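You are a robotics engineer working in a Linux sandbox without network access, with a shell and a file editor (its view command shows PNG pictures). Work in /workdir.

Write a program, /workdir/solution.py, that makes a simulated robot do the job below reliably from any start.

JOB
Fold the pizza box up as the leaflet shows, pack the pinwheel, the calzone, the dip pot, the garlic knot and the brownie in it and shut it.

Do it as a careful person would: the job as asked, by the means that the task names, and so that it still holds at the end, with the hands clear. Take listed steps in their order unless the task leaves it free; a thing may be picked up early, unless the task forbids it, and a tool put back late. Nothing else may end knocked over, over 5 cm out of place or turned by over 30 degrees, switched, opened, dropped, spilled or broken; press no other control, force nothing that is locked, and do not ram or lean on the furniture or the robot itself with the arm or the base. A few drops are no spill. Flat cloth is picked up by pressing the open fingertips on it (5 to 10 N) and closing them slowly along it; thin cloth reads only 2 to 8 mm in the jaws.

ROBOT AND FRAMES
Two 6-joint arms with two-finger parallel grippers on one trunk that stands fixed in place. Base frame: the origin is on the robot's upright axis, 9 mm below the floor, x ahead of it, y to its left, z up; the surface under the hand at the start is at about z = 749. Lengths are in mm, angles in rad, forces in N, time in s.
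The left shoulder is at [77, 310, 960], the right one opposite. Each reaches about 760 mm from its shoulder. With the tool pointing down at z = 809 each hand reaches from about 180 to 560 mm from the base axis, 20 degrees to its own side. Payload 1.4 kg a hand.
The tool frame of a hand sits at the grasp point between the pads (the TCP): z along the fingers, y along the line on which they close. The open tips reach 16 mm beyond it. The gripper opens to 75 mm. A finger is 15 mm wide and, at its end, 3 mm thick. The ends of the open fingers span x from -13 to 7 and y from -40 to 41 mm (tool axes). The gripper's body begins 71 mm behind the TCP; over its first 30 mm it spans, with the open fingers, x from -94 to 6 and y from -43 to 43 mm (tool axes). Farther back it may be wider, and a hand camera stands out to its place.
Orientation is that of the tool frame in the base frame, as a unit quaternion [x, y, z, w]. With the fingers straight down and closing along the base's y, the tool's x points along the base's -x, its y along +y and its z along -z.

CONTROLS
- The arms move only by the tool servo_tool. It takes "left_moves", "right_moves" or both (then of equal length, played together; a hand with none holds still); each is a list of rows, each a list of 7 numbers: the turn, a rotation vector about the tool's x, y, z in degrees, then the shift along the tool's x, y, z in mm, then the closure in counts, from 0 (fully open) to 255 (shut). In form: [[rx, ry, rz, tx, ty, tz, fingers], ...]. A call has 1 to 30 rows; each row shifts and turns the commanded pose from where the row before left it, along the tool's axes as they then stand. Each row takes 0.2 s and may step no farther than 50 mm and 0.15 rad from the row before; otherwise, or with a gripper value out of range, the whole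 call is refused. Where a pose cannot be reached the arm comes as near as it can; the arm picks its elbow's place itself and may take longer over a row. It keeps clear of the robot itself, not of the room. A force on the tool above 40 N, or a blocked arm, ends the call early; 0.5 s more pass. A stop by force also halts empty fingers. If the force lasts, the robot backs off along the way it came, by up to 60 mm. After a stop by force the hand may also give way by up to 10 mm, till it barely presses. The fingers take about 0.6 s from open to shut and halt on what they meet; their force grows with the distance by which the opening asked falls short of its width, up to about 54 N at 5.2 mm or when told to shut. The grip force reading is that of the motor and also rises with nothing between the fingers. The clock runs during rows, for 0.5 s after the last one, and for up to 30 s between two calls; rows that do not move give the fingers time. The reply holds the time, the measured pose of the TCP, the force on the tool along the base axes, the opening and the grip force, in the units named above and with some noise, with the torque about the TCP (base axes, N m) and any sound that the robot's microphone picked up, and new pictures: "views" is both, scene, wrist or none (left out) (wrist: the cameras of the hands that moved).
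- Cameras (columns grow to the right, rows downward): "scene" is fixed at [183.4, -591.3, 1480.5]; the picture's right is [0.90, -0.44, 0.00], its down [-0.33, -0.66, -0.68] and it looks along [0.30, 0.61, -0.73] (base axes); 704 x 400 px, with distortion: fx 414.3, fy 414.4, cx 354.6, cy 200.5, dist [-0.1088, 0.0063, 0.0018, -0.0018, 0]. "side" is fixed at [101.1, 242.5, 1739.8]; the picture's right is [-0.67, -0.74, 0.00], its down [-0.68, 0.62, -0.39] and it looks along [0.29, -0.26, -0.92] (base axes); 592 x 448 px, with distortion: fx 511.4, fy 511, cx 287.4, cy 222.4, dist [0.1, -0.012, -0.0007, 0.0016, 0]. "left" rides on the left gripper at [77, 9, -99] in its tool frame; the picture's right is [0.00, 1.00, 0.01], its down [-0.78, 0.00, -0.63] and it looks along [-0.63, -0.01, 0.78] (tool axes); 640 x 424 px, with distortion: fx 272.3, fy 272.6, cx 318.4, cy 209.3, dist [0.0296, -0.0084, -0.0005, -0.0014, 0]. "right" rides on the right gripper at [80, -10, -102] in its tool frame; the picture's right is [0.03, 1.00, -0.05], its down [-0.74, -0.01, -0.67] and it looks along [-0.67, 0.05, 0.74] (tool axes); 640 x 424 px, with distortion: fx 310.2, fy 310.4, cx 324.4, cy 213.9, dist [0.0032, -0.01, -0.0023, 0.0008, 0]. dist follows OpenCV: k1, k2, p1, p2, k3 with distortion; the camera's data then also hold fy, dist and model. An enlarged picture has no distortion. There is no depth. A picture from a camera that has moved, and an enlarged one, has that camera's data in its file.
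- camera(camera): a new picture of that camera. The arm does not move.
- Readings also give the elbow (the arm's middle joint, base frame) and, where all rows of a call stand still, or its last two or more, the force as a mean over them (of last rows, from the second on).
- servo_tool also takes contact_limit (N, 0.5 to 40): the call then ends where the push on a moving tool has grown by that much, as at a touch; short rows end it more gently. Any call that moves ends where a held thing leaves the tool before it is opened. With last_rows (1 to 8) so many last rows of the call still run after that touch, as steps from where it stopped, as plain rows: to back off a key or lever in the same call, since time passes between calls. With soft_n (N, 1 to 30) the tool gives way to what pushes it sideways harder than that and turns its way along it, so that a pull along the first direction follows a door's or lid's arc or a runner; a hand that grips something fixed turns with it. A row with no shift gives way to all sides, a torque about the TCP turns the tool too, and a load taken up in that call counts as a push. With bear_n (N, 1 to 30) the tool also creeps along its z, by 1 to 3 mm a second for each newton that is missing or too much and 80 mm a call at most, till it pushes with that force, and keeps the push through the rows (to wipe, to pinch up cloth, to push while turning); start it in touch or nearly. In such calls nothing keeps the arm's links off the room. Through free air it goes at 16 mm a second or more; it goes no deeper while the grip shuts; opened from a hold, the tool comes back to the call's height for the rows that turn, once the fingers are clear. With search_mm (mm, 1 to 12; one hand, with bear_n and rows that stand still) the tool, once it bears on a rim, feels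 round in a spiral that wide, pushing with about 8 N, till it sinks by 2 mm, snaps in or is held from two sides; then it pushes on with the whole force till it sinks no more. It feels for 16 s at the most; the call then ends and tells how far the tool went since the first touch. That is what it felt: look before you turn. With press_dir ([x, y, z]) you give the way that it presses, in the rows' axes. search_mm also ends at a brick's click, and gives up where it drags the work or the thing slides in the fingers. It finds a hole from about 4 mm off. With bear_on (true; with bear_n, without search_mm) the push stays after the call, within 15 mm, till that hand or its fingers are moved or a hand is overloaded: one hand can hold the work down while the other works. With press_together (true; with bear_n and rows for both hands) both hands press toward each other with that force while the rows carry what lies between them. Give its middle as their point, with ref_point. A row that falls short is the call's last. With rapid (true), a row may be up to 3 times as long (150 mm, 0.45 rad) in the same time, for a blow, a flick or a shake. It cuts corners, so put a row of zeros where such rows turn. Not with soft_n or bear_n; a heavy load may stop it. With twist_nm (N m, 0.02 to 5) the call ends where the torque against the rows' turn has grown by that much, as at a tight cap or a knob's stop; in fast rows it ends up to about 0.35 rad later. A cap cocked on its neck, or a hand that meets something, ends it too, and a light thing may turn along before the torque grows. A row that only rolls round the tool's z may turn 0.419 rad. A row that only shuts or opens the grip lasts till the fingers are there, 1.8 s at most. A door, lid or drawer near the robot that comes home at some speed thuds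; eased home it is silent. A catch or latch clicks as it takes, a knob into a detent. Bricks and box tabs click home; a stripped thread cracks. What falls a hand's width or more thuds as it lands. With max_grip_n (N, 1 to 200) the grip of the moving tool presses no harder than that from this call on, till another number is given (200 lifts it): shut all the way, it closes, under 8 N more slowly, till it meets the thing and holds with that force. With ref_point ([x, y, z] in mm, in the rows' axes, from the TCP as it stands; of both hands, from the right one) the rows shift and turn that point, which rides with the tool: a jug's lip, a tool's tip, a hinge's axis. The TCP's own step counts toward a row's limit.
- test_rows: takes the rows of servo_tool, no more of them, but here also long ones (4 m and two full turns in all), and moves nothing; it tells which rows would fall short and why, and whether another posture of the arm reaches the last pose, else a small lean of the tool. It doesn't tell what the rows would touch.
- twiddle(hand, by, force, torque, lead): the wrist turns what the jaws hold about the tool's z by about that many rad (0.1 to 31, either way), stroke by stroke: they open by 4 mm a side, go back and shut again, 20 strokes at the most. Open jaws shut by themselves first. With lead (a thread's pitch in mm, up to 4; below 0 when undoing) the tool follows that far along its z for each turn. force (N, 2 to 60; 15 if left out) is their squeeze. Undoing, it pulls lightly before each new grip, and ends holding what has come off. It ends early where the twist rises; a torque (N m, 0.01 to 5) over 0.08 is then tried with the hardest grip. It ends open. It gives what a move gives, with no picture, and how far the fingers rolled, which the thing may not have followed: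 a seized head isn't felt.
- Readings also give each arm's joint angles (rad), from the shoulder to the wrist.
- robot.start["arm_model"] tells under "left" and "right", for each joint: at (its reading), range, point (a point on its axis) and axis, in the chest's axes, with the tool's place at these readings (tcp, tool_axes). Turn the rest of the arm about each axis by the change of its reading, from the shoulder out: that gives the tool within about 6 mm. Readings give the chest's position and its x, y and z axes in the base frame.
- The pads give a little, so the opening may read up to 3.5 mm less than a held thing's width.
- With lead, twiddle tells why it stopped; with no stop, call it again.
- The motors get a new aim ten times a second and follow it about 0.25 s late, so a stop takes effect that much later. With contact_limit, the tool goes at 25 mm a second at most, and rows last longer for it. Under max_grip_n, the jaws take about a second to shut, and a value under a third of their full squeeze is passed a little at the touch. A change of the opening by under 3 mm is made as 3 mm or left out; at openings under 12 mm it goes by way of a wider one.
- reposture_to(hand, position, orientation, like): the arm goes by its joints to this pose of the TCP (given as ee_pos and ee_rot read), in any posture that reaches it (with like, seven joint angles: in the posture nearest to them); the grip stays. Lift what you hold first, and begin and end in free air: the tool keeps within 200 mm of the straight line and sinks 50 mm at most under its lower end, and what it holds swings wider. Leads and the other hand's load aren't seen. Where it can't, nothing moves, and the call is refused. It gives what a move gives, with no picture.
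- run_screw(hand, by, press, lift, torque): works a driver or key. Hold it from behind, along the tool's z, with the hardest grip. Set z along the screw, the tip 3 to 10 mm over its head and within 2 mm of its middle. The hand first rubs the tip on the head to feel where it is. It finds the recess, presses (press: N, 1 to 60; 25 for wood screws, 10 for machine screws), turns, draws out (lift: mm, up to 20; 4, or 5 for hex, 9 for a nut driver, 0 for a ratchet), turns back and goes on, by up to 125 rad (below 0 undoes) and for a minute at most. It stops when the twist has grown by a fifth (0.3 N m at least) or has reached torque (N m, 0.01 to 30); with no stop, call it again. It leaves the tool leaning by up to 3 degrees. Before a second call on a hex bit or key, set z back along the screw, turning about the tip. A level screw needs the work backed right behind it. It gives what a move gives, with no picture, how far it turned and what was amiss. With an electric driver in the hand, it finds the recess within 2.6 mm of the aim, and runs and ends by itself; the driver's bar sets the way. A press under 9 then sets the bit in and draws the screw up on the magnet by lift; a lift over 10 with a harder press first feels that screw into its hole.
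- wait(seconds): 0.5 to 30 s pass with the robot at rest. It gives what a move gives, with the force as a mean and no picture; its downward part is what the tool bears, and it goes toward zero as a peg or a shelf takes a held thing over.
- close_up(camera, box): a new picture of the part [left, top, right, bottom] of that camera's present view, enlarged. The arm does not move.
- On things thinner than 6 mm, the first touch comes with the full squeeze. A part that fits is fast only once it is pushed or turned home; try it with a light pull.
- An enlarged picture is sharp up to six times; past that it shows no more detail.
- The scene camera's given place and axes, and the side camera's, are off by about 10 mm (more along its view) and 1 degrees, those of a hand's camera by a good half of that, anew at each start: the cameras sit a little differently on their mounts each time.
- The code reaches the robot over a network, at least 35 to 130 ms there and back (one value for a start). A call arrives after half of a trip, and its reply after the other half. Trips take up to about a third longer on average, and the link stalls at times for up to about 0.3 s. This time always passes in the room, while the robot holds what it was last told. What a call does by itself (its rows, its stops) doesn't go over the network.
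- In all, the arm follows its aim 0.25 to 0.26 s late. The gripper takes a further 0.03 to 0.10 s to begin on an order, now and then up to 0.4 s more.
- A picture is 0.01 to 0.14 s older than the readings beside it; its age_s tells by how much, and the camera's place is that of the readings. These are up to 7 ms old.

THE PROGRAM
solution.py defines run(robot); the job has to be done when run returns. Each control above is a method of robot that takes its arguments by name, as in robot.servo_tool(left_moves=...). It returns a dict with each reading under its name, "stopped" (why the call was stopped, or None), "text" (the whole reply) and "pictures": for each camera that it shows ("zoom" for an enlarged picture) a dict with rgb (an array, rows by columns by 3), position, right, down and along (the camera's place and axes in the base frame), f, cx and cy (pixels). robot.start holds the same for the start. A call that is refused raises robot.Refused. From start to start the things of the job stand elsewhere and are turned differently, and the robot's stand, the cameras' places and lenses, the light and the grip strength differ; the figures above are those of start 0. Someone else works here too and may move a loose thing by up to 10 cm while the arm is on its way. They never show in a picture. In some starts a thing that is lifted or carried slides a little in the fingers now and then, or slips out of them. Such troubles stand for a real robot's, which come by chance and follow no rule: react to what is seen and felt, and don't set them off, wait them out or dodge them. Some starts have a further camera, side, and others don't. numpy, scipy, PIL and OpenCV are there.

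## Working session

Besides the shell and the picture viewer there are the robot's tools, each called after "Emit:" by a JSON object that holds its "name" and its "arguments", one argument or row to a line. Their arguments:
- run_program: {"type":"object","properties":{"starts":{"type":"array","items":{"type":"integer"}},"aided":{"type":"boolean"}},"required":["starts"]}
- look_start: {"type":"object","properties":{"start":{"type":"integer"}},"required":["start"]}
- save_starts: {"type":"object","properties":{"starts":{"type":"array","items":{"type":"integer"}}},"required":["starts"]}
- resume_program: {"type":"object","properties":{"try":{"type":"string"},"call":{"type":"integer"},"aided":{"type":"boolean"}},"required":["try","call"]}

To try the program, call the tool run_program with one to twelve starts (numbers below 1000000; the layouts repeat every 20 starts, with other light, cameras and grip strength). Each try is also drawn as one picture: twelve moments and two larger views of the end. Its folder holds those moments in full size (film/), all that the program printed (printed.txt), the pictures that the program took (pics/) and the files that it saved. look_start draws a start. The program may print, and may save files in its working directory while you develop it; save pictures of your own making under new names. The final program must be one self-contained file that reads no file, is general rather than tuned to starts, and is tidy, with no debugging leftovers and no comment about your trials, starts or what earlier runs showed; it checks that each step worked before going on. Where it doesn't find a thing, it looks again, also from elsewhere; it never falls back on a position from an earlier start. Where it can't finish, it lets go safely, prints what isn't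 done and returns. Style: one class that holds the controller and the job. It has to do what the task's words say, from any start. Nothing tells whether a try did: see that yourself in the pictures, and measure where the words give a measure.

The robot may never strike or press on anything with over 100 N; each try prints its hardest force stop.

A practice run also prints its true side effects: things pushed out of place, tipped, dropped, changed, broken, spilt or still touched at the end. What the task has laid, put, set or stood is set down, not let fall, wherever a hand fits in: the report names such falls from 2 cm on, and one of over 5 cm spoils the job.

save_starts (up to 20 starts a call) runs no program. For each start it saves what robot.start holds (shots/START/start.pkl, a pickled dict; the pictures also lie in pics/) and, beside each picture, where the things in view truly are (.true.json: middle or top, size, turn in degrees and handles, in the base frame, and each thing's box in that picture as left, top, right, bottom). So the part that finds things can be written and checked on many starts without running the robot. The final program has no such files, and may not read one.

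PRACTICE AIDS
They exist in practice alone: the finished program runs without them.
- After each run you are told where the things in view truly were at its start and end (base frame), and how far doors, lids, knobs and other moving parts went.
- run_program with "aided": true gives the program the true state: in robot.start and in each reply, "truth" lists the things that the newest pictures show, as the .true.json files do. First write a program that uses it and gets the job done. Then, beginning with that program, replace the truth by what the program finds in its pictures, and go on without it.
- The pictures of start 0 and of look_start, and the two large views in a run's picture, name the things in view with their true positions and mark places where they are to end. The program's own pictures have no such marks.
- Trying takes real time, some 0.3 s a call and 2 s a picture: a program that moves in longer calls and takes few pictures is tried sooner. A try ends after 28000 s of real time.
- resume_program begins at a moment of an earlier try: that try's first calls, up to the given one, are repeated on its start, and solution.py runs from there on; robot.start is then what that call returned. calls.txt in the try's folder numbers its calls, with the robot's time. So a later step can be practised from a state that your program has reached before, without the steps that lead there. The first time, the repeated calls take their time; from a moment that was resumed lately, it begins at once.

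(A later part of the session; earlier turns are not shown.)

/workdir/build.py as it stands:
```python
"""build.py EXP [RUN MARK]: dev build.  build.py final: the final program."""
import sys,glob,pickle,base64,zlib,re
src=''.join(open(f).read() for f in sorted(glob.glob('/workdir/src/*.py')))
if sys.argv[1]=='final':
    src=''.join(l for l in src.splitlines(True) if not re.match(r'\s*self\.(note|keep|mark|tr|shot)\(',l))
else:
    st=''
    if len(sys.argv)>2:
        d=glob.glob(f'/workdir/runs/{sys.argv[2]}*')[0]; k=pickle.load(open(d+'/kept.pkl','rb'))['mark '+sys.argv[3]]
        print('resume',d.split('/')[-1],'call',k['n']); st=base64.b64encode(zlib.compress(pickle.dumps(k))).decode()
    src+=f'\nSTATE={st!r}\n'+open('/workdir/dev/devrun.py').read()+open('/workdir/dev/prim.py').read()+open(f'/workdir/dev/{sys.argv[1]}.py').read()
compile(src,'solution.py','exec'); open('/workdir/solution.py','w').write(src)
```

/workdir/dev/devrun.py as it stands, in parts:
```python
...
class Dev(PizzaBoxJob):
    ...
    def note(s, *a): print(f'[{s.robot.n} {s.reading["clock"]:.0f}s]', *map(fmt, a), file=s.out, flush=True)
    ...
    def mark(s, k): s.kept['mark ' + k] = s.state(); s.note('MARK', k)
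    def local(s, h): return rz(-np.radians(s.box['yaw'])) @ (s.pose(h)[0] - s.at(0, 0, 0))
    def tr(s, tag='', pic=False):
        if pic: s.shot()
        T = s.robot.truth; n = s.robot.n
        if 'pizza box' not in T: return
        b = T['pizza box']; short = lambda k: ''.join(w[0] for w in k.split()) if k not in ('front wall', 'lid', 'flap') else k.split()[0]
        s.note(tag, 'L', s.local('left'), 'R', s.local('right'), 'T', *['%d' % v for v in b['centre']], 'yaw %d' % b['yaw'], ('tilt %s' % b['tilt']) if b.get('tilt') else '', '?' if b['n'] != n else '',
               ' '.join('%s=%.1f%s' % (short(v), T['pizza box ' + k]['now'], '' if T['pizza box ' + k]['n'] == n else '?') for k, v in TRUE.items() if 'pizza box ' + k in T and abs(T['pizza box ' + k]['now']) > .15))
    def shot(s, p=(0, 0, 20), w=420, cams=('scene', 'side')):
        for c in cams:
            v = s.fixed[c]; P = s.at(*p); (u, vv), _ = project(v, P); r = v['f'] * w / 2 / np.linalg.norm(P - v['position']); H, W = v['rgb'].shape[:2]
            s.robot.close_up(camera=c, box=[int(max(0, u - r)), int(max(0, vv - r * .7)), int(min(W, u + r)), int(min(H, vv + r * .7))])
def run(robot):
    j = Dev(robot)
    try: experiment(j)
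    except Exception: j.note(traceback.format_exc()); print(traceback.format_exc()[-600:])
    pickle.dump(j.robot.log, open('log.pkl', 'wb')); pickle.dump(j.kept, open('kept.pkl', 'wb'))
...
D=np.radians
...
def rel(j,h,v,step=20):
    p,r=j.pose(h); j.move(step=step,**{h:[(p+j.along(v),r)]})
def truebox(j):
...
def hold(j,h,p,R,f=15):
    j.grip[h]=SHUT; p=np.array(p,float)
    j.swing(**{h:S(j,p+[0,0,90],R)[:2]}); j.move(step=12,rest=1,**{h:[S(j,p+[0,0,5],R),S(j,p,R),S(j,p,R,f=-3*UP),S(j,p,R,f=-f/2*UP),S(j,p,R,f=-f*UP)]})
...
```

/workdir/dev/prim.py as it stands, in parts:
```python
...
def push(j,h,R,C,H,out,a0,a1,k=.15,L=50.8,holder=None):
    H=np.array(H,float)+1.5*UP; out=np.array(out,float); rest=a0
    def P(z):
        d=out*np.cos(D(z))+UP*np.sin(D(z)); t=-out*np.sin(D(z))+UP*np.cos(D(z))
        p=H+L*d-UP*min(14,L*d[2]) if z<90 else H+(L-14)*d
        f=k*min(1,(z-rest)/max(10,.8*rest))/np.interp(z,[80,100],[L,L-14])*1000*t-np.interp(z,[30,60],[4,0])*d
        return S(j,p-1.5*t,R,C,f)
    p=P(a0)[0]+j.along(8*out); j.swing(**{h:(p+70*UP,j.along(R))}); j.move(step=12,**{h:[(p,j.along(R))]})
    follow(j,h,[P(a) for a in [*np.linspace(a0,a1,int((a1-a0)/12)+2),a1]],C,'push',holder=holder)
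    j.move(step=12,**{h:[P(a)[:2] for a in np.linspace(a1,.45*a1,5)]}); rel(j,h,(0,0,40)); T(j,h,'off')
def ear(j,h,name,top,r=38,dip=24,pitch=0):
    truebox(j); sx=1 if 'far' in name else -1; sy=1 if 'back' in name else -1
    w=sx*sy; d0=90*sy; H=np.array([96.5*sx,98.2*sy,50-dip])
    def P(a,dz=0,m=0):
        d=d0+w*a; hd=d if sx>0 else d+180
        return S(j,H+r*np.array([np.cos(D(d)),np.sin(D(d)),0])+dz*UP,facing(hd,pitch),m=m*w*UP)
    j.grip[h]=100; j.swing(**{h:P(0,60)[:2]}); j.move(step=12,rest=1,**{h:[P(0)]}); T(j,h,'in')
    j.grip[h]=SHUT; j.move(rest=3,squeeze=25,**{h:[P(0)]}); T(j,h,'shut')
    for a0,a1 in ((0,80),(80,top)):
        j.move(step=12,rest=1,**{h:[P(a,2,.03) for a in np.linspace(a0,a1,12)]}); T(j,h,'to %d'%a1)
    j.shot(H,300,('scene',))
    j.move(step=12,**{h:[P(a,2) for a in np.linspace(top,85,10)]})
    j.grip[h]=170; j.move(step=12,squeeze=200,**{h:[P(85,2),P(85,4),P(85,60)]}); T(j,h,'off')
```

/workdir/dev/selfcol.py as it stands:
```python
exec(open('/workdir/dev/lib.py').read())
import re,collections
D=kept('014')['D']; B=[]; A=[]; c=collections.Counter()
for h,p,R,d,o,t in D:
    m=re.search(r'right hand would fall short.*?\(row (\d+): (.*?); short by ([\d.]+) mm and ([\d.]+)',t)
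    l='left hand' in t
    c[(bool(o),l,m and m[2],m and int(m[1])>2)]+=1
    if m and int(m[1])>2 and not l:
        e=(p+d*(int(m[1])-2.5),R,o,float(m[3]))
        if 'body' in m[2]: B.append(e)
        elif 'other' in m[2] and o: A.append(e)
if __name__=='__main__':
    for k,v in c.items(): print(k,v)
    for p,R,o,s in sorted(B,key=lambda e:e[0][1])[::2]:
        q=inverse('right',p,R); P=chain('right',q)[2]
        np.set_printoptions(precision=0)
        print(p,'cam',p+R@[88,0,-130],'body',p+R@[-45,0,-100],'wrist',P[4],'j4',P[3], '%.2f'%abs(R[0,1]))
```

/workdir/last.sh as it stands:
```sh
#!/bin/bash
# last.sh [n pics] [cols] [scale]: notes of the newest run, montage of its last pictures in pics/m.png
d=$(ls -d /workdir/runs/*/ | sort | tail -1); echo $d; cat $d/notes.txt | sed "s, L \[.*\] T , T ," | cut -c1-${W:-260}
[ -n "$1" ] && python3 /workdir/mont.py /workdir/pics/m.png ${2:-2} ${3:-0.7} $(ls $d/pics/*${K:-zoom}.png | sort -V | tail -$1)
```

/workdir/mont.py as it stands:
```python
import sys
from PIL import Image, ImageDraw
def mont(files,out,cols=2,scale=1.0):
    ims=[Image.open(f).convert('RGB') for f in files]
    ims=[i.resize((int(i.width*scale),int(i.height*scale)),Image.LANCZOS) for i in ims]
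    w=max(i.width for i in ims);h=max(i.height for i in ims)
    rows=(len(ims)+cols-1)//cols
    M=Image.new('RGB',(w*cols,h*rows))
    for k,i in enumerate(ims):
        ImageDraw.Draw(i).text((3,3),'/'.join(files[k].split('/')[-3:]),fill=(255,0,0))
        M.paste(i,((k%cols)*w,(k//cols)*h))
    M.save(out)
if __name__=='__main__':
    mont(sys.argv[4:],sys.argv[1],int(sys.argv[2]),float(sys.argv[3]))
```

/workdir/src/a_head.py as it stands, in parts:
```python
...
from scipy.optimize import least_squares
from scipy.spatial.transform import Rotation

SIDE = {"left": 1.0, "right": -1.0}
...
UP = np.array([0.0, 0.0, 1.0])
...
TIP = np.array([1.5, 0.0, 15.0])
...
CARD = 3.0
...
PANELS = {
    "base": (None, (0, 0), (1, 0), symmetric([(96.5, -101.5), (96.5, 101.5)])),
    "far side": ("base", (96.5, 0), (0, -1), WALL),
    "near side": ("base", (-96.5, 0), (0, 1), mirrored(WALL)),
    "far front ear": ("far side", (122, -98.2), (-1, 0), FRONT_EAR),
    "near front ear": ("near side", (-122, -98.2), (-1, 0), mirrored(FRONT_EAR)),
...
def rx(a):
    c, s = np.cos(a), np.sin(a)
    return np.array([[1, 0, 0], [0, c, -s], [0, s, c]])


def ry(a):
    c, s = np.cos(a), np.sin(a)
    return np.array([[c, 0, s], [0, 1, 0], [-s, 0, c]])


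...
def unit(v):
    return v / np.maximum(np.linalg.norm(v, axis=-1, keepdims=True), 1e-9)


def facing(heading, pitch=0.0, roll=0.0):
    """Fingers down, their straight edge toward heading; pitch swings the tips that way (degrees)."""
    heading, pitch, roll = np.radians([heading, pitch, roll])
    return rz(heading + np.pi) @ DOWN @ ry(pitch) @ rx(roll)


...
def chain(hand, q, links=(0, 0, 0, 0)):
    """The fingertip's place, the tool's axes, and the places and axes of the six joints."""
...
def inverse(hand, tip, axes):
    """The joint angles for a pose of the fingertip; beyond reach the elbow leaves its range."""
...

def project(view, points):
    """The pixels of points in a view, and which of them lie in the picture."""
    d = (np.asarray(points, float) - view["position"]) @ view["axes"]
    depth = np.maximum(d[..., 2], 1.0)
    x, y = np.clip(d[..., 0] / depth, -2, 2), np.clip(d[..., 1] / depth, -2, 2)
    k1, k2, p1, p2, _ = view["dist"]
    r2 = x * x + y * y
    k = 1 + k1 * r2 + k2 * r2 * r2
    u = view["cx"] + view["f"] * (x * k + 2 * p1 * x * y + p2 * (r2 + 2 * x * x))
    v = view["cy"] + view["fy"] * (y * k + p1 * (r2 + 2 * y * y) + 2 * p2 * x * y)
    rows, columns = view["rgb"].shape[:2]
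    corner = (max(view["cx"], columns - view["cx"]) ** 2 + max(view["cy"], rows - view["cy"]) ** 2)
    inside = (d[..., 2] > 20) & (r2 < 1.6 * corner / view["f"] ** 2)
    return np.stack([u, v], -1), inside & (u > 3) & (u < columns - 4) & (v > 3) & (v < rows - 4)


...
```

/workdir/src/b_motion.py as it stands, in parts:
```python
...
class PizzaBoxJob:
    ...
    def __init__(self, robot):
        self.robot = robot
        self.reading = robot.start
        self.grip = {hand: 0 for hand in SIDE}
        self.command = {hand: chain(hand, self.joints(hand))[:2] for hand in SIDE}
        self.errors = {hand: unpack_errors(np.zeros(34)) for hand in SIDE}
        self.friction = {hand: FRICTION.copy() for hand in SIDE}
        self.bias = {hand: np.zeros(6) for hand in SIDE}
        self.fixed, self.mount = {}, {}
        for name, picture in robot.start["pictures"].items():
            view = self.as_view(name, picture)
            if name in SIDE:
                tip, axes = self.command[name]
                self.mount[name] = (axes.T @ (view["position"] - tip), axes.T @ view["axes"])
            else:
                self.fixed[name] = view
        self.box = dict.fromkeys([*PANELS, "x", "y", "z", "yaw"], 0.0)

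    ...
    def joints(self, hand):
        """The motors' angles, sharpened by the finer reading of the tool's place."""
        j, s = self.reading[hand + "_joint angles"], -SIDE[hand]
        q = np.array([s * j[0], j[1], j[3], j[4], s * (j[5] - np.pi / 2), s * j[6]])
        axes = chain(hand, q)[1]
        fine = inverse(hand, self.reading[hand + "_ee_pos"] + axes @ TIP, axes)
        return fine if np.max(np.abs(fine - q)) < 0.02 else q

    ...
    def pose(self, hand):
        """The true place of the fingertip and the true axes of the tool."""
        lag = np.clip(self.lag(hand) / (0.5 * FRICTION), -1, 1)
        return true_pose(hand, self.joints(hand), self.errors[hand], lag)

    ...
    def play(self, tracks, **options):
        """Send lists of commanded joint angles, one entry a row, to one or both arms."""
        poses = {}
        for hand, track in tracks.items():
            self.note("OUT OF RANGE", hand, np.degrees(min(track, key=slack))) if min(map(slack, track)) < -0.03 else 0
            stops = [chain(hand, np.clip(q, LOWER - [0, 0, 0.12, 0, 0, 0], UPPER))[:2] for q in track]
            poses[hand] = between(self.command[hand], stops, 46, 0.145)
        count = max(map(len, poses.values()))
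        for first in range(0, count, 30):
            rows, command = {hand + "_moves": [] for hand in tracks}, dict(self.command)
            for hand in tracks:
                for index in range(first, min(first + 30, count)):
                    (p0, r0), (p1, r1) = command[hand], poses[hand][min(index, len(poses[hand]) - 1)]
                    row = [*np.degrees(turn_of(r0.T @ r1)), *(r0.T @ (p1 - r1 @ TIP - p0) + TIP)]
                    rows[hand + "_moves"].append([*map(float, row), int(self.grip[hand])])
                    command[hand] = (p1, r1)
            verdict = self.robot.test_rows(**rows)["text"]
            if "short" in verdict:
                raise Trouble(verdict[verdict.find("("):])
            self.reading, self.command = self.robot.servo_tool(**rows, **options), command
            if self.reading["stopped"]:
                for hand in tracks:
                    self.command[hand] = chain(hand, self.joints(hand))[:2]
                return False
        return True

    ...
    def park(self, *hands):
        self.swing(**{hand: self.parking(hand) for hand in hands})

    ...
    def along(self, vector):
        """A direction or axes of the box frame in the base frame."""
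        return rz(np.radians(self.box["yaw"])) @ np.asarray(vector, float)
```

View /workdir/pics/m.png

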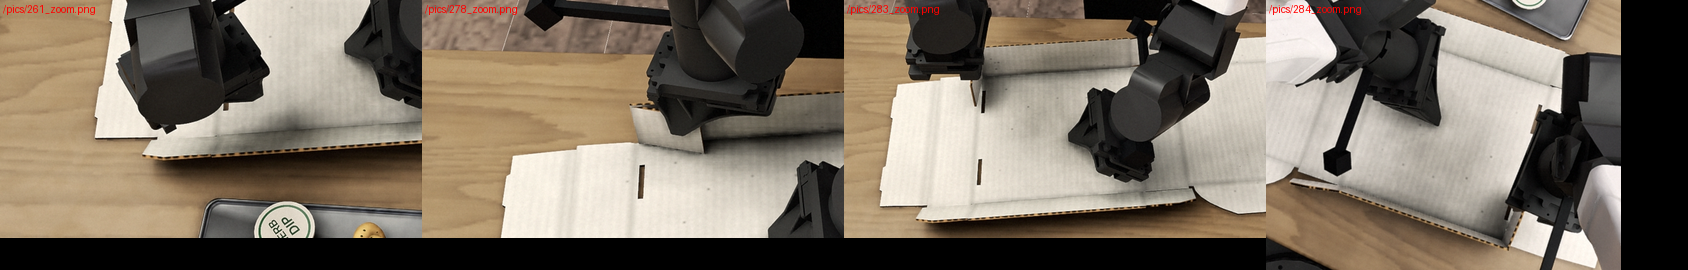

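```bash
cd /workdir
cat > dev/fitself.py <<'EOF'
exec(open('/workdir/dev/selfcol.py').read().split("if __name__")[0])
def rod(a,b,r,n,r1=None): return np.linspace([*a,r],[*b,r if r1 is None else r1],n)
P0=dict(fy=14,fz=-60,fx0=-3,fx1=-84,by=30,bz=-82,mr=29,sz=-100,cx=88,cz=-115,cr=16,wl=70,wr=33,jr=35,px=156,pz=852,pl=790)
def balls(hand,q,p,width=75):
    f=np.concatenate([rod((5,1,14),(-1,10,-48),2,8,8),rod((-2,1,14),(-38,7,-30),2,7,7),rod((-48,8,-37),(-84,11,-54),7,4,8),rod((p['fx0'],p['fy'],p['fz']),(p['fx1'],p['fy'],p['fz']),10,7)])+[0,width/2,0,0]
    b=np.concatenate([f,f*[1,-1,1,1],*[rod((x,-p['by'],p['bz']),(x,p['by'],p['bz']),12,4) for x in (-82,-44,-6)],rod((-44,0,-110),(-44,0,-150),p['mr'],3),rod((0,0,p['sz']),(75,0,p['cz']),7,7),rod((p['cx'],0,p['cz']),(0,0,0),p['cr'],1)])-[*TIP,0]
    tip,r,P,A=chain(hand,q); b[:,:3]=tip+b[:,:3]@r.T
    return np.concatenate([b,rod(P[4],P[4]-p['wl']*A[4],p['wr'],4),rod(P[3],P[2],p['jr'],8,30)])
def plate(b,x):
    d=np.stack([b[:,0]-x['px'],np.abs(b[:,1])-440,np.maximum(b[:,2]-x['pz'],x['pl']-b[:,2])],1)
    return np.linalg.norm(np.maximum(d,0),axis=1)+np.minimum(d.max(1),0)-b[:,3]
QB=[inverse('right',p,R) for p,R,o,s in B]; QA=[(inverse('right',p,R),inverse('left',*o)) for p,R,o,s in A]
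def res(x,show=False):
    p=dict(zip(P0,x)); r=[]; w=[]
    for q in QB: d=plate(balls('right',q,p),p); r.append(d.min()); w.append(int(d.argmin()))
    for q,ql in QA:
        a=balls('right',q,p); b=balls('left',ql,p); d=np.linalg.norm(a[:,None,:3]-b[:,:3],axis=2)-a[:,3:]-b[:,3]; r.append(d.min()); w.append(tuple(map(int,np.unravel_index(d.argmin(),d.shape))))
    if show: print([(k,int(v)) for k,v in zip(w,r) if abs(v)>8],np.std(r[:len(QB)]),np.std(r[len(QB):]),len(a))
    return np.r_[r,(x-list(P0.values()))/2]
f=least_squares(res,np.array(list(P0.values()),float),loss='soft_l1',f_scale=4,diff_step=1e-3); print(dict(zip(P0,f.x.round().tolist()))); res(f.x,True)
EOF
python3 dev/fitself.py
```

```text
{'fy': 15.0, 'fz': -63.0, 'fx0': -2.0, 'fx1': -86.0, 'by': 4.0, 'bz': -121.0, 'mr': 13.0, 'sz': -109.0, 'cx': 96.0, 'cz': -117.0, 'cr': 3.0, 'wl': 72.0, 'wr': 32.0, 'jr': 47.0, 'px': 162.0, 'pz': 865.0, 'pl': 789.0}
[(34, 15), (1, 31), (33, 26), (26, 19), (26, 10), (31, 27), (2, 9), ((78, 78), -11), ((50, 49), -10), ((17, 71), -9), ((55, 73), -9), ((77, 78), -16), ((78, 78), 9), ((22, 23), -15), ((23, 48), -13), ((23, 23), -11), ((24, 46), -13), ((76, 78), -9), ((78, 55), 12), ((78, 78), -10), ((44, 48), -8), ((78, 78), 8), ((51, 18), -12), ((78, 80), -14), ((76, 78), -12), ((78, 78), -14), ((21, 48), -14), ((78, 78), 11), ((77, 78), -12), ((4, 48), -8), ((78, 78), 9), ((14, 20), -11), ((41, 44), -10), ((50, 25), -13), ((18, 41), -9), ((15, 23), -14), ((55, 78), -11)] 6.3998595192205725 6.880869151309431 87
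```

```bash
cd /workdir && python3 - <<'EOF'
s=open('src/a_head.py').read()
s=s.replace('''def project(view, points):''','''def rod(first, last, count):
    return np.linspace(first, last, count)


FINGER_BALLS = np.concatenate([
    rod((5, 1, 14, 2), (-1, 10, -48, 8), 9), rod((-2, 1, 14, 2), (-38, 7, -30, 7), 7),
    rod((-48, 8, -37, 7), (-84, 11, -54, 8), 4), rod((-3, 15, -62, 10), (-85, 15, -62, 10), 7),
    rod((-6, 5, -8, 5), (-24, 11, -42, 11), 4)])
BODY_BALLS = np.concatenate([
    *(rod((x, -30, -83, 12), (x, 30, -83, 12), 4) for x in (-82, -44, -6)),
    rod((-44, 0, -110, 29), (-44, 0, -150, 29), 3), rod((0, 0, -102, 7), (75, 0, -113, 7), 7),
    [(90, 0, -115, 17)]])


def arm_balls(hand, tip, axes, width):
    """Balls (centre and radius) that fill the fingers, the gripper, its camera and the forearm."""
    finger = FINGER_BALLS + [0, width / 2, 0, 0]
    balls = np.concatenate([finger, finger * [1, -1, 1, 1], BODY_BALLS])
    balls[:, :3] = tip + (balls[:, :3] - TIP) @ axes.T
    _, _, places, turns = chain(hand, inverse(hand, tip, axes))
    return np.concatenate([balls, rod([*places[4], 33], [*(places[4] - 72 * turns[4]), 33], 4),
                           [[*places[3], 46]], rod([*places[3], 33], [*places[2], 33], 7)])


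def plate_gaps(balls):
    """How far balls are from the plate that carries the arms."""
    out = np.stack([balls[:, 0] - 162, np.abs(balls[:, 1]) - 440, balls[:, 2] - 858], 1)
    return np.linalg.norm(np.maximum(out, 0), axis=1) + np.minimum(out.max(1), 0) - balls[:, 3]


def hull_lines(outline):
    corners = cv2.convexHull(np.float32(outline))[:, 0].astype(float)
    normals = unit(np.roll(corners, -1, 0) - corners)[:, ::-1] * [1, -1]
    return normals, np.sum(normals * corners, 1)


HULLS = {name: hull_lines(panel[3]) for name, panel in PANELS.items()}


def panel_gaps(balls, frames, name):
    """How far balls are from one panel of the box."""
    flat = (balls[:, :3] - frames[name][1]) @ frames[name][0]
    beside = np.max(flat[:, :2] @ HULLS[name][0].T - HULLS[name][1], 1)
    above = np.abs(flat[:, 2] - CARD / 2) - CARD / 2
    return np.hypot(np.maximum(beside, 0), np.maximum(above, 0)) - balls[:, 3]


def ball_gap(some, others):
    return float(np.min(cdist(some[:, :3], others[:, :3]) - some[:, 3:] - others[:, 3]))


def project(view, points):''')
s=s.replace("from scipy.spatial.transform","from scipy.spatial.distance import cdist\nfrom scipy.spatial.transform")
open('src/a_head.py','w').write(s)
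s=open('dev/devrun.py').read()
s=s.replace("s.note(tag, 'L', s.local('left'), 'R', s.local('right'), 'T',","s.note(tag, 'hh%d' % ball_gap(*[arm_balls(h, *s.pose(h), s.reading[h + '_gripper_width']) for h in SIDE]), 'T',")
open('dev/devrun.py','w').write(s)
EOF
cat > dev/x3.py <<'EOF'
def experiment(j):
    rel(j,'left',(0,0,30)); truebox(j); hold(j,'left',(-50,0,3),rx(D(-42))@facing(180),20)
    truebox(j); HL=(*j.pose('left'),-20*UP)
    push(j,'right',ry(D(0))@facing(270,-20),(7,-37.5,16),(96.5,-35,0),(1,0,0),j.box['far side'],136,holder=HL); j.mark('sides')
    ear(j,'right','far front ear',165); j.mark('front ears')
    rel(j,'left',(0,20,90)); j.park('left'); truebox(j); hold(j,'right',(-20,-30,3),rx(D(15))@facing(180),15)
    ear(j,'left','near back ear',170); ear(j,'left','far back ear',170); j.shot(); j.mark('ears')
EOF
python3 build.py x3 020 'front ears'
```

```text
resume 020_start7 call 243
```

Emit:
{"name": "resume_program", "arguments": {
  "try": "020_start7",
  "call": 243,
  "aided": true
}}

```text
start 7: the program ran to its end; ended at 414 s after 66 calls; force stops 0; side effects: pizza box is still touched; pizza box left back ear is still touched; picture: runs/021_start7/film.png
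truly, at the start (base frame, mm): pizza box middle [386.0, -83.0, 740.0], turned 7.0 degrees; pinwheel middle [600.0, 184.0, 751.0], turned -176.0 degrees; pizza box inside top [386.0, -82.0, 741.0], turned 7.0 degrees; calzone middle [612.0, 118.0, 755.0], turned 172.0 degrees; dip pot middle [587.0, -102.0, 753.0], turned -140.0 degrees; garlic knot middle [599.0, -34.0, 755.0], turned -100.0 degrees; brownie middle [594.0, 47.0, 754.0], turned 64.0 degrees; pizza box left side middle [265.0, -99.0, 740.0], turned to 0.0 degrees (shut 90.0, open 0.0); pizza box left front ear middle [281.0, -225.0, 740.0], turned to -0.0 degrees (shut 90.0, open 0.0); pizza box lid middle [355.0, 164.0, 740.0], turned to 0.0 degrees (shut 90.0, open 0.0); pizza box left lid wing middle [243.0, 153.0, 740.0], turned to 0.0 degrees (shut 90.0, open 0.0); pizza box front wall middle [402.0, -210.0, 740.0], turned to -0.0 degrees (shut 90.0, open 0.0); pizza box back wall middle [370.0, 43.0, 740.0], turned to -0.0 degrees (shut 90.0, open 0.0); pizza box wall top middle [406.0, -238.0, 740.0], turned to -0.0 degrees (shut 90.0, open 0.0); pizza box left back ear middle [249.0, 27.0, 740.0], turned to 0.0 degrees (shut 90.0, open 0.0); pizza box inner wall middle [409.0, -267.0, 740.0], turned to 0.0 degrees (shut 90.0, open 0.0)
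truly, at the end (base frame, mm): pizza box middle [381.0, -73.0, 740.0], turned 7.0 degrees; pinwheel middle [600.0, 184.0, 751.0], turned -176.0 degrees; pizza box inside top [380.0, -71.0, 741.0], turned 7.0 degrees; calzone middle [612.0, 118.0, 755.0], turned 172.0 degrees; dip pot middle [587.0, -102.0, 753.0], turned -140.0 degrees; garlic knot middle [599.0, -34.0, 755.0], turned -100.0 degrees; brownie middle [594.0, 47.0, 754.0], turned 64.0 degrees; pizza box left back ear middle [301.0, 22.0, 765.0], turned to 79.4 degrees (shut 90.0, open 0.0); pizza box back wall middle [366.0, 53.0, 740.0], turned to 0.0 degrees (shut 90.0, open 0.0); pizza box left front ear middle [326.0, -181.0, 765.0], turned to 85.7 degrees (shut 90.0, open 0.0); pizza box left side middle [285.0, -84.0, 765.0], turned to 90.8 degrees (shut 90.0, open 0.0); pizza box front wall middle [395.0, -200.0, 740.0], turned to 0.1 degrees (shut 90.0, open 0.0); pizza box wall top middle [399.0, -228.0, 740.0], turned to -0.0 degrees (shut 90.0, open 0.0); pizza box right side middle [498.0, -59.0, 754.0], turned to 33.1 degrees (shut 90.0, open 0.0); pizza box inner wall middle [402.0, -256.0, 740.0], turned to -0.0 degrees (shut 90.0, open 0.0); pizza box lid middle [352.0, 174.0, 740.0], turned to -0.0 degrees (shut 90.0, open 0.0)
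truly, parts that move: pizza box left side turns from 90 (shut) to 0 (open) degrees: 0 at the start, 0 to 90.8 on the way, 90.8 at the end; pizza box left front ear turns from 90 (shut) to 0 (open) degrees: -0 at the start, -10.6 to 163.4 on the way, 85.7 at the end; pizza box lid turns from 90 (shut) to 0 (open) degrees: 0 at the start, 0 to 0 on the way, -0 at the end; pizza box left lid wing turns from 90 (shut) to 0 (open) degrees: 0 at the start, 0 to 0 on the way, 0 at the end; pizza box front wall turns from 90 (shut) to 0 (open) degrees: -0 at the start, -0 to 0.1 on the way, 0.1 at the end; pizza box back wall turns from 90 (shut) to 0 (open) degrees: -0 at the start, -0.1 to -0 on the way, 0 at the end; pizza box wall top turns from 90 (shut) to 0 (open) degrees: -0 at the start, -0 to -0 on the way, -0 at the end; pizza box left back ear turns from 90 (shut) to 0 (open) degrees: 0 at the start, -10.5 to 79.4 on the way, 79.4 at the end
^^^^^^^^^^^^^^^^^^^^^^^^^^^^^^^^
  File "solution.py", line 394, in move
    return self.play({hand: self.track(hand, stops, step, rest) for hand, stops in ways.items()}, **options)
           ~~~~~~~~~^^^^^^^^^^^^^^^^^^^^^^^^^^^^^^^^^^^^^^^^^^^^^^^^^^^^^^^^^^^^^^^^^^^^^^^^^^^^^^^^^^^^^^^^
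  File "solution.py", line 367, in play
    raise Trouble(verdict[verdict.find("("):])
<run_path>.Trouble: (row 10: the arm would meet the other arm; short by 3.0 mm and 0.07 rad; no clear posture reaches the last pose from here; it does with the tool turned by [0.227, -0.14, 0.017] rad about the base axes)
```

```bash
cd /workdir && W=200 ./last.sh 2 2 0.7
```

```text
/workdir/runs/021_start7/
[255 348s] push C[117.4 -42.    4.7] e[18.4  7.  15.1] F[-1.3  0.3  0.5] w24.6 hh25 T 390 -82 740 yaw 6   ns=81.5 fs=33.1 nfe=85.7 nbe=-10.5
[257 350s] push C[126.9 -37.1  29.9] e[ 1.4  2.1 -2.8] F[-0.3  0.6  1.1] w24.6 hh30 T 390 -82 740 yaw 6   ns=81.5 fs=33.1 nfe=85.7 nbe=-10.5
[259 351s] push C[120.3 -35.4  35.7] e[-0.8  0.4 -2.8] F[-0.6  0.8  1.4] w24.6 hh26 T 390 -82 740 yaw 6   ns=81.5 fs=33.1 nfe=85.7 nbe=-10.5
[261 352s] push C[103.6 -36.1  33.7] e[6.1 1.1 2.9] F[-1.2  0.8  1.3] w24.6 hh24 T 390 -82 740 yaw 6   ns=81.5 fs=33.1 nfe=85.7 nbe=-10.5
[263 353s] push C[ 87.2 -37.4  33.3] e[12.1  2.4  5. ] F[-0.8  0.9  0.8] w24.6 hh26 T 390 -82 740 yaw 6   ns=81.5 fs=33.1 nfe=85.7 nbe=-10.5
[265 354s] push C[ 78.6 -39.7  30.8] e[12.8  4.7  7.1] F[-0.7  1.2  0.7] w24.6 hh27 T 390 -82 740 yaw 6   ns=81.5 fs=33.1 nfe=85.7 nbe=-10.5
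[267 356s] push C[ 78.7 -36.3  31.8] e[5.3 1.3 4.3] F[-0.4  1.1  0.6] w24.6 hh27 T 390 -82 740 yaw 6   ns=81.5 fs=33.1 nfe=85.7 nbe=-10.5
[269 357s] push C[ 76.1 -35.5  29.7] e[1.  0.5 3.1] F[-0.2  1.   0.8] w24.6 hh25 T 390 -82 740 yaw 6   ns=81.5 fs=33.1 nfe=85.7 nbe=-10.5
[271 358s] push C[ 74.6 -33.7  26.1] e[-3.6 -1.3  2.1] F[-0.5  0.7  1.4] w24.6 hh25 T 390 -82 740 yaw 6   ns=81.5 fs=33.1 nfe=85.7 nbe=-10.5
[273 359s] push C[ 74.6 -33.1  30. ] e[-3.5 -1.9 -1.8] F[-0.7  0.6  1.4] w24.6 hh25 T 390 -82 740 yaw 6   ns=81.5 fs=33.1 nfe=85.7 nbe=-10.5
[277 362s] off C[ 91.1 -24.8  80.1] tilt[ 2.5 21. ] F[-2.2 -1.4  5.7] w24.6 g0 hh15 T 390 -82 740 yaw 6   ns=81.5 fs=33.1 nfe=85.7 nbe=-10.5
[277 362s] MARK sides
[281 366s] in C[  93.6 -135.2   22.9] tilt[-0.3  0.1] F[ 0.5 -0.9 -3.2] w45.6 g0 hh80 T 390 -82 740 yaw 6   ns=81.5 fs=33.1 nfe=85.7 nbe=-10.5
[283 368s] shut C[  98.9 -134.5   27.7] tilt[0.4 0.3] F[-0.9 -0.2  2.7] w10.5 g0 hh87 T 390 -82 740 yaw 6   ns=81.5 fs=33.1 nfe=85.7 nbe=-10.5
[285 373s] to 80 C[  59.8 -101.9   28.1] tilt[0.5 0.3] F[-0.9 -0.9  0.5] w0.0 g18 hh105 T 390 -82 740 yaw 6   ns=81.5 fs=33.1 nfe=85.7 nbe=-10.5
[287 379s] to 165 C[ 82.5 -61.2  24.5] tilt[-0. -0.] F[ 0.7 -1.   2.3] w0.0 g18 hh14 T 390 -82 740 yaw 6   ns=81.5 fs=33.1 nfe=85.7 nbe=-10.5
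[292 386s] off C[  63.3 -103.9   87.4] tilt[1.1 0.2] F[-0.5 -0.3  6.4] w24.9 g0 hh114 T 390 -82 740 yaw 6   ns=81.5 fs=33.1 nfe=85.7 nbe=-10.5
[292 386s] MARK front ears
[300 398s] OUT OF RANGE left [ -44.5   14.9  123.2   43.5   -0.5 -138.5]
[302 403s] OUT OF RANGE left [ -44.7   23.9  128.1   29.6   -2.8 -138.7]
[304 405s] in C[-111.7  141.1   25.7] tilt[-0.2 -0. ] F[ 0.2 -1.9 -9.7] w45.3 g0 hh97 T 383 -74 740 yaw 5   ns=81.4 fs=33.1 nfe=85.7 nbe=-10.5
[304 405s] OUT OF RANGE left [ -44.7   22.6  126.6   31.2   -1.8 -138.7]
[306 408s] shut C[-90.7 138.2  29.5] tilt[4.1 0.2] F[-3.  -1.4 -0.9] w2.4 g31 hh90 T 381 -73 740 yaw 7   ns=85.0 fs=33.1 nfe=85.7 nbe=19.3
[306 408s] OUT OF RANGE left [ -44.7   21.8  128.    32.5   -0.5 -138.5]
[308 414s] to 80 C[-57.6 106.3  27.3] tilt[-0.3  0.1] F[-1.4  0.2 -1. ] w2.4 g26 hh69 T 381 -73 740 yaw 7   ns=90.8 fs=33.1 nfe=85.7 nbe=79.4
[309 414s] Traceback (most recent call last):
  File "solution.py", line 706, in run
    try: experiment(j)
         ~~~~~~~~~~^^^
  File "solution.py", line 791, in experiment
    ear(j,'left','near back ear',170); ear(j,'left','far back ear',170); j.shot(); j.mark('ears')
    ~~~^^^^^^^^^^^^^^^^^^^^^^^^^^^^^^
  File "solution.py", line 781, in ear
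    j.move(step=12,rest=1,**{h:[P(a,2,.03) for a in np.linspace(a0,a1,12)]}); T(j,h,'to %d'%a1)
    ~~~~~~^^^^^^^^^^^^^^^^^^^^^^^^^^^^^^^^^^^^^^^^^^^^^^^^^^^^^^^^^^^^^^^^^^
  File "solution.py", line 394, in move
    return self.play({hand: self.track(hand, stops, step, rest) for hand, stops in ways.items()}, **options)
           ~~~~~~~~~^^^^^^^^^^^^^^^^^^^^^^^^^^^^^^^^^^^^^^^^^^^^^^^^^^^^^^^^^^^^^^^^^^^^^^^^^^^^^^^^^^^^^^^^
  File "solution.py", line 367, in play
    raise Trouble(verdict[verdict.find("("):])
<run_path>.Trouble: (row 10: the arm would meet the other arm; short by 3.0 mm and 0.07 rad; no clear posture reaches the last pose from here; it does with the tool turned by [0.227, -0.14, 0.017] rad
```

```bash
cd /workdir && python3 - <<'EOF'
s=open('dev/prim.py').read()
s=s.replace("    p=P(a0)[0]+j.along(8*out);","    j.grip[h]=0; p=P(a0)[0]+j.along(8*out);")
s=s.replace("r=38,dip=24,pitch=0","r=38,dip=24,pitch=0,first=0").replace("P(0,60)","P(0,60,0,first)").replace("[P(0)]","[P(0,0,0,first)]").replace("def P(a,dz=0,m=0)","def P(a,dz=0,m=0,x=0)").replace("facing(hd,pitch)","facing(hd+w*x,pitch)").replace("((0,80),(80,top))","((first,top),)").replace("np.linspace(a0,a1,12)","np.linspace(a0,a1,26)").replace("rest=3,squeeze=25","rest=6,squeeze=25").replace("    j.shot(H,300,('scene',))\n","")
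open('dev/prim.py','w').write(s)
s=open('dev/devrun.py').read()
s=s.replace("j.note(traceback.format_exc()); print(traceback.format_exc()[-600:])","j.note('\\n'.join([l for l in traceback.format_exc().split('\\n') if '^^' not in l and not l.startswith('  File')][2:]))")
open('dev/devrun.py','w').write(s)
s=open('dev/x3.py').read()
s=s.replace("(-20,-30,3),rx(D(15))","(-20,-55,3),rx(D(25))").replace("'near back ear',170","'near back ear',170,first=30")
open('dev/x3.py','w').write(s)
EOF
python3 build.py x3 020 'front ears'
```

```text
resume 020_start7 call 243
```

Emit:
{"name": "resume_program", "arguments": {
  "try": "020_start7",
  "call": 243,
  "aided": true
}}

```text
start 7: the program ran to its end; ended at 456 s after 86 calls; force stops 0; side effects: pizza box is still touched; picture: runs/022_start7/film.png
truly, at the start (base frame, mm): pizza box middle [386.0, -83.0, 740.0], turned 7.0 degrees; pinwheel middle [600.0, 184.0, 751.0], turned -176.0 degrees; pizza box inside top [386.0, -82.0, 741.0], turned 7.0 degrees; calzone middle [612.0, 118.0, 755.0], turned 172.0 degrees; dip pot middle [587.0, -102.0, 753.0], turned -140.0 degrees; garlic knot middle [599.0, -34.0, 755.0], turned -100.0 degrees; brownie middle [594.0, 47.0, 754.0], turned 64.0 degrees; pizza box left side middle [265.0, -99.0, 740.0], turned to 0.0 degrees (shut 90.0, open 0.0); pizza box left front ear middle [281.0, -225.0, 740.0], turned to -0.0 degrees (shut 90.0, open 0.0); pizza box lid middle [355.0, 164.0, 740.0], turned to 0.0 degrees (shut 90.0, open 0.0); pizza box left lid wing middle [243.0, 153.0, 740.0], turned to 0.0 degrees (shut 90.0, open 0.0); pizza box front wall middle [402.0, -210.0, 740.0], turned to -0.0 degrees (shut 90.0, open 0.0); pizza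 box back wall middle [370.0, 43.0, 740.0], turned to -0.0 degrees (shut 90.0, open 0.0); pizza box wall top middle [406.0, -238.0, 740.0], turned to -0.0 degrees (shut 90.0, open 0.0); pizza box left back ear middle [249.0, 27.0, 740.0], turned to 0.0 degrees (shut 90.0, open 0.0); pizza box inner wall middle [409.0, -267.0, 740.0], turned to 0.0 degrees (shut 90.0, open 0.0)
truly, at the end (base frame, mm): pizza box middle [389.0, -82.0, 740.0], turned 6.0 degrees; pinwheel middle [600.0, 184.0, 751.0], turned -176.0 degrees; pizza box inside top [389.0, -80.0, 741.0], turned 6.0 degrees; calzone middle [612.0, 118.0, 755.0], turned 172.0 degrees; dip pot middle [587.0, -102.0, 753.0], turned -140.0 degrees; garlic knot middle [599.0, -34.0, 755.0], turned -100.0 degrees; brownie middle [594.0, 47.0, 754.0], turned 64.0 degrees; pizza box left front ear middle [329.0, -189.0, 769.0], turned to 85.7 degrees (shut 90.0, open 0.0); pizza box front wall middle [402.0, -209.0, 740.0], turned to 0.0 degrees (shut 90.0, open 0.0); pizza box left side middle [290.0, -92.0, 765.0], turned to 81.5 degrees (shut 90.0, open 0.0); pizza box wall top middle [405.0, -238.0, 740.0], turned to -0.0 degrees (shut 90.0, open 0.0); pizza box inner wall middle [408.0, -266.0, 740.0], turned to -0.0 degrees (shut 90.0, open 0.0); pizza box right side middle [501.0, -71.0, 760.0], turned to 53.0 degrees (shut 90.0, open 0.0); pizza box right front ear middle [514.0, -197.0, 760.0], turned to -1.1 degrees (shut 90.0, open 0.0); pizza box right back ear middle [488.0, 55.0, 760.0], turned to 0.0 degrees (shut 90.0, open 0.0); pizza box back wall middle [376.0, 44.0, 740.0], turned to 0.0 degrees (shut 90.0, open 0.0)
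truly, parts that move: pizza box left side turns from 90 (shut) to 0 (open) degrees: 0 at the start, 0 to 81.5 on the way, 81.5 at the end; pizza box left front ear turns from 90 (shut) to 0 (open) degrees: -0 at the start, -0 to 85.7 on the way, 85.7 at the end; pizza box lid turns from 90 (shut) to 0 (open) degrees: 0 at the start, 0 to 0 on the way, 0 at the end; pizza box left lid wing turns from 90 (shut) to 0 (open) degrees: 0 at the start, 0 to 0 on the way, 0 at the end; pizza box front wall turns from 90 (shut) to 0 (open) degrees: -0 at the start, -0 to 0.1 on the way, 0 at the end; pizza box back wall turns from 90 (shut) to 0 (open) degrees: -0 at the start, -0 to -0 on the way, 0 at the end; pizza box wall top turns from 90 (shut) to 0 (open) degrees: -0 at the start, -0 to -0 on the way, -0 at the end; pizza box left back ear turns from 90 (shut) to 0 (open) degrees: 0 at the start, -10.5 to 0 on the way, -10.5 at the end
```

```bash
cd /workdir && W=200 ./last.sh 2 2 0.7 | grep -v ' in C'
```

```text
/workdir/runs/022_start7/
[255 348s] push C[132.9 -39.4  13.4] e[2.9 4.4 6.4] F[-2.2  0.2 -0.4] w75.0 hh19 T 389 -82 740 yaw 6   ns=81.5 fs=45.0 nfe=85.7 nbe=-10.5
[257 349s] push C[123.5 -39.5  21.6] e[4.8 4.5 5.5] F[-1.7  0.5  2. ] w75.0 hh20 T 389 -82 740 yaw 6   ns=81.5 fs=58.3 nfe=85.7 nbe=-10.5
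[259 351s] push C[120.7 -37.4  32.2] e[-1.2  2.4  0.6] F[-2.4  0.7  3.2] w75.0 hh26 T 389 -82 740 yaw 6   ns=81.5 fs=64.7 nfe=85.7 nbe=-10.5
[261 352s] push C[112.5 -36.8  37.5] e[-2.9  1.8 -0.9] F[-3.6  0.9  3. ] w75.0 hh26 T 389 -82 740 yaw 6   ns=81.5 fs=72.9 nfe=85.7 nbe=-10.5
[263 354s] push C[101.2 -36.6  39.7] e[-1.9  1.6 -1.5] F[-4.1  1.2  2.1] w75.0 hh25 T 389 -82 740 yaw 6   ns=81.5 fs=85.4 nfe=85.7 nbe=-10.5
[265 355s] push C[ 94.1 -36.5  39.6] e[-2.7  1.5 -1.6] F[-4.9  1.4  1. ] w75.0 hh26 T 389 -82 740 yaw 6   ns=81.5 fs=92.9 nfe=85.7 nbe=-10.5
[267 356s] push C[ 87.9 -36.4  38.8] e[-3.9  1.4 -2.6] F[-4.8  1.7 -0.2] w75.0 hh25 T 389 -82 740 yaw 6   ns=81.5 fs=101.7 nfe=85.7 nbe=-10.5
[269 358s] push C[ 80.6 -36.   35.6] e[-3.5  1.  -2.8] F[-4.5  1.9 -1.5] w75.0 hh25 T 389 -82 740 yaw 6   ns=81.5 fs=113.3 nfe=85.7 nbe=-10.5
[271 359s] push C[ 70.9 -35.4  27.2] e[0.1 0.4 1. ] F[-4.1  1.9 -1.9] w75.0 hh21 T 389 -82 740 yaw 6   ns=81.5 fs=132.8 nfe=85.7 nbe=-10.5
[273 360s] push C[ 74.1 -34.9  31.2] e[-3.  -0.1 -3.1] F[-4.   2.  -2.6] w75.0 hh22 T 389 -82 740 yaw 6   ns=81.5 fs=126.6 nfe=85.7 nbe=-10.5
[277 364s] off C[ 93.4 -23.7  79.9] tilt[ 2.3 20.1] F[-1.7 -1.3  4.9] w75.0 g0 hh9 T 389 -82 740 yaw 6   ns=81.5 fs=68.6 nfe=85.7 nbe=-10.5
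[277 364s] MARK sides
[283 370s] shut C[ 124.9 -132.8   39.2] tilt[5.9 0.2] F[-2.8 -0.2 -4.8] w0.3 g3 hh96 T 389 -82 740 yaw 6   ns=81.5 fs=52.2 nfe=85.7 ffe=-3.4 nbe=-10.5
[285 370s] !! stopped in row 6 (right hand): the held thing left the tool; the commanded pose is now the measured one [stopped in row 6 (right hand): the held thing left the tool; the commanded pose i
[285 372s] to 165 C[  88.2 -132.3   29.3] tilt[0.5 0.4] F[-0.1  0.  -0.7] w0.0 g0 hh86 T 389 -82 740 yaw 6   ns=81.5 fs=53.0 nfe=85.7 ffe=-1.1 nbe=-10.5
[291 384s] off C[  63.8 -104.5   88.6] tilt[0.8 0.4] F[-0.3 -0.3  4.9] w24.9 g0 hh115 T 389 -82 740 yaw 6   ns=81.5 fs=53.0 nfe=85.7 ffe=-1.1 nbe=-10.5
[291 384s] MARK front ears
[305 408s] shut C[-69.2  94.5  85.2] tilt[  2.4 -20.4] F[ -0.4 -18.1 -51.3] w0.0 g0 hh158 T 389 -82 740 yaw 6   ns=81.5 fs=53.0 nfe=85.7 ffe=-1.1 nbe=-10.5
[309 416s] to 170 C[-70.9  24.  113.4] tilt[  0.9 -21.4] F[ -1.4   2.7 -14.5] w0.0 g0 hh67 T 389 -82 740 yaw 6   ns=81.5 fs=53.0 nfe=85.7 ffe=-1.1 nbe=-10.5
[313 426s] off C[-37.   82.  153.6] tilt[  2.8 -20.7] F[ -4.7  -6.2 -34.4] w24.9 g0 hh139 T 389 -82 740 yaw 6   ns=81.5 fs=53.0 nfe=85.7 ffe=-1.1 nbe=-10.5
[319 437s] shut C[122.   83.8  95.2] tilt[  2.  -20.2] F[  0.4   5.5 -17.2] w0.0 g3 hh113 T 389 -82 740 yaw 6   ns=81.5 fs=53.0 nfe=85.7 ffe=-1.1 nbe=-10.5?
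[323 446s] to 170 C[112.2  19.7 117.1] tilt[  2.3 -19.9] F[  4.3  -6.9 -30. ] w0.0 g4 hh74 T 389 -82 740 yaw 6   ns=81.5 fs=53.0 nfe=85.7 ffe=-1.1 nbe=-10.5?
[327 456s] off C[ 78.5  77.4 153.3] tilt[  2.1 -20.2] F[ -4.8   0.5 -24.3] w24.9 g0 hh135 T 389 -82 740 yaw 6   ns=81.5 fs=53.0 nfe=85.7 ffe=-1.1 nbe=-10.5?
[329 456s] MARK ears
```

```bash
cd /workdir && python3 - <<'EOF'
s=open('src/b_motion.py').read()
s=s.replace('''                for hand in tracks:
                    self.command[hand] = chain(hand, self.joints(hand))[:2]
''','''                self.command = {hand: chain(hand, self.joints(hand))[:2] for hand in SIDE}
''')
open('src/b_motion.py','w').write(s)
s=open('dev/prim.py').read()
s=s.replace("def P(a,dz=0,m=0,x=0):","lean=sx*45*np.cos(D(j.box[name.split()[0]+' side']))\n    def P(a,dz=0,m=0,x=0):").replace("+dz*UP,facing","+[lean*max(0,1-(a-first)/30 if a else 1),0,dz],facing").replace("j.grip[h]=100;","j.grip[h]=60;")
open('dev/prim.py','w').write(s)
s=open('dev/x3.py').read()
s=s[:s.index("    rel(j,'left',(0,0,30))")]+s[s.index("    ear(j,'right'"):]
open('dev/x3.py','w').write(s)
EOF
python3 build.py x3 022 sides
```

```text
resume 022_start7 call 277
```

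Emit:
{"name": "resume_program", "arguments": {
  "try": "022_start7",
  "call": 277,
  "aided": true
}}

```text
start 7: the program ran to its end; ended at 441 s after 47 calls; force stops 0; side effects: pizza box is still touched; picture: runs/023_start7/film.png
truly, at the start (base frame, mm): pizza box middle [386.0, -83.0, 740.0], turned 7.0 degrees; pinwheel middle [600.0, 184.0, 751.0], turned -176.0 degrees; pizza box inside top [386.0, -82.0, 741.0], turned 7.0 degrees; calzone middle [612.0, 118.0, 755.0], turned 172.0 degrees; dip pot middle [587.0, -102.0, 753.0], turned -140.0 degrees; garlic knot middle [599.0, -34.0, 755.0], turned -100.0 degrees; brownie middle [594.0, 47.0, 754.0], turned 64.0 degrees; pizza box left side middle [265.0, -99.0, 740.0], turned to 0.0 degrees (shut 90.0, open 0.0); pizza box left front ear middle [281.0, -225.0, 740.0], turned to -0.0 degrees (shut 90.0, open 0.0); pizza box lid middle [355.0, 164.0, 740.0], turned to 0.0 degrees (shut 90.0, open 0.0); pizza box left lid wing middle [243.0, 153.0, 740.0], turned to 0.0 degrees (shut 90.0, open 0.0); pizza box front wall middle [402.0, -210.0, 740.0], turned to -0.0 degrees (shut 90.0, open 0.0); pizza box back wall middle [370.0, 43.0, 740.0], turned to -0.0 degrees (shut 90.0, open 0.0); pizza box wall top middle [406.0, -238.0, 740.0], turned to -0.0 degrees (shut 90.0, open 0.0); pizza box left back ear middle [249.0, 27.0, 740.0], turned to 0.0 degrees (shut 90.0, open 0.0); pizza box inner wall middle [409.0, -267.0, 740.0], turned to 0.0 degrees (shut 90.0, open 0.0)
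truly, at the end (base frame, mm): pizza box middle [397.0, -86.0, 740.0], turned 20.0 degrees; pinwheel middle [600.0, 184.0, 751.0], turned -176.0 degrees; pizza box inside top [396.0, -85.0, 741.0], turned 20.0 degrees; calzone middle [612.0, 118.0, 755.0], turned 172.0 degrees; dip pot middle [587.0, -102.0, 753.0], turned -140.0 degrees; garlic knot middle [599.0, -34.0, 755.0], turned -100.0 degrees; brownie middle [594.0, 47.0, 754.0], turned 64.0 degrees; pizza box left front ear middle [364.0, -205.0, 769.0], turned to 85.6 degrees (shut 90.0, open 0.0); pizza box right back ear middle [437.0, 41.0, 773.0], turned to 73.9 degrees (shut 90.0, open 0.0); pizza box left side middle [303.0, -120.0, 765.0], turned to 81.6 degrees (shut 90.0, open 0.0); pizza box front wall middle [440.0, -206.0, 740.0], turned to 0.1 degrees (shut 90.0, open 0.0); pizza box wall top middle [450.0, -233.0, 740.0], turned to -0.0 degrees (shut 90.0, open 0.0); pizza box right side middle [497.0, -51.0, 763.0], turned to 68.2 degrees (shut 90.0, open 0.0); pizza box back wall middle [354.0, 33.0, 740.0], turned to 0.0 degrees (shut 90.0, open 0.0); pizza box right front ear middle [508.0, -160.0, 774.0], turned to 73.2 degrees (shut 90.0, open 0.0); pizza box inner wall middle [459.0, -260.0, 740.0], turned to -0.0 degrees (shut 90.0, open 0.0)
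truly, parts that move: pizza box left side turns from 90 (shut) to 0 (open) degrees: 0 at the start, 0 to 89.6 on the way, 81.6 at the end; pizza box left front ear turns from 90 (shut) to 0 (open) degrees: -0 at the start, -0 to 85.7 on the way, 85.6 at the end; pizza box lid turns from 90 (shut) to 0 (open) degrees: 0 at the start, 0 to 0 on the way, 0 at the end; pizza box left lid wing turns from 90 (shut) to 0 (open) degrees: 0 at the start, 0 to 0 on the way, 0 at the end; pizza box front wall turns from 90 (shut) to 0 (open) degrees: -0 at the start, -0 to 0.4 on the way, 0.1 at the end; pizza box back wall turns from 90 (shut) to 0 (open) degrees: -0 at the start, -0.4 to -0 on the way, 0 at the end; pizza box wall top turns from 90 (shut) to 0 (open) degrees: -0 at the start, -0 to -0 on the way, -0 at the end; pizza box left back ear turns from 90 (shut) to 0 (open) degrees: 0 at the start, -10.5 to 164.3 on the way, 87.2 at the end
```

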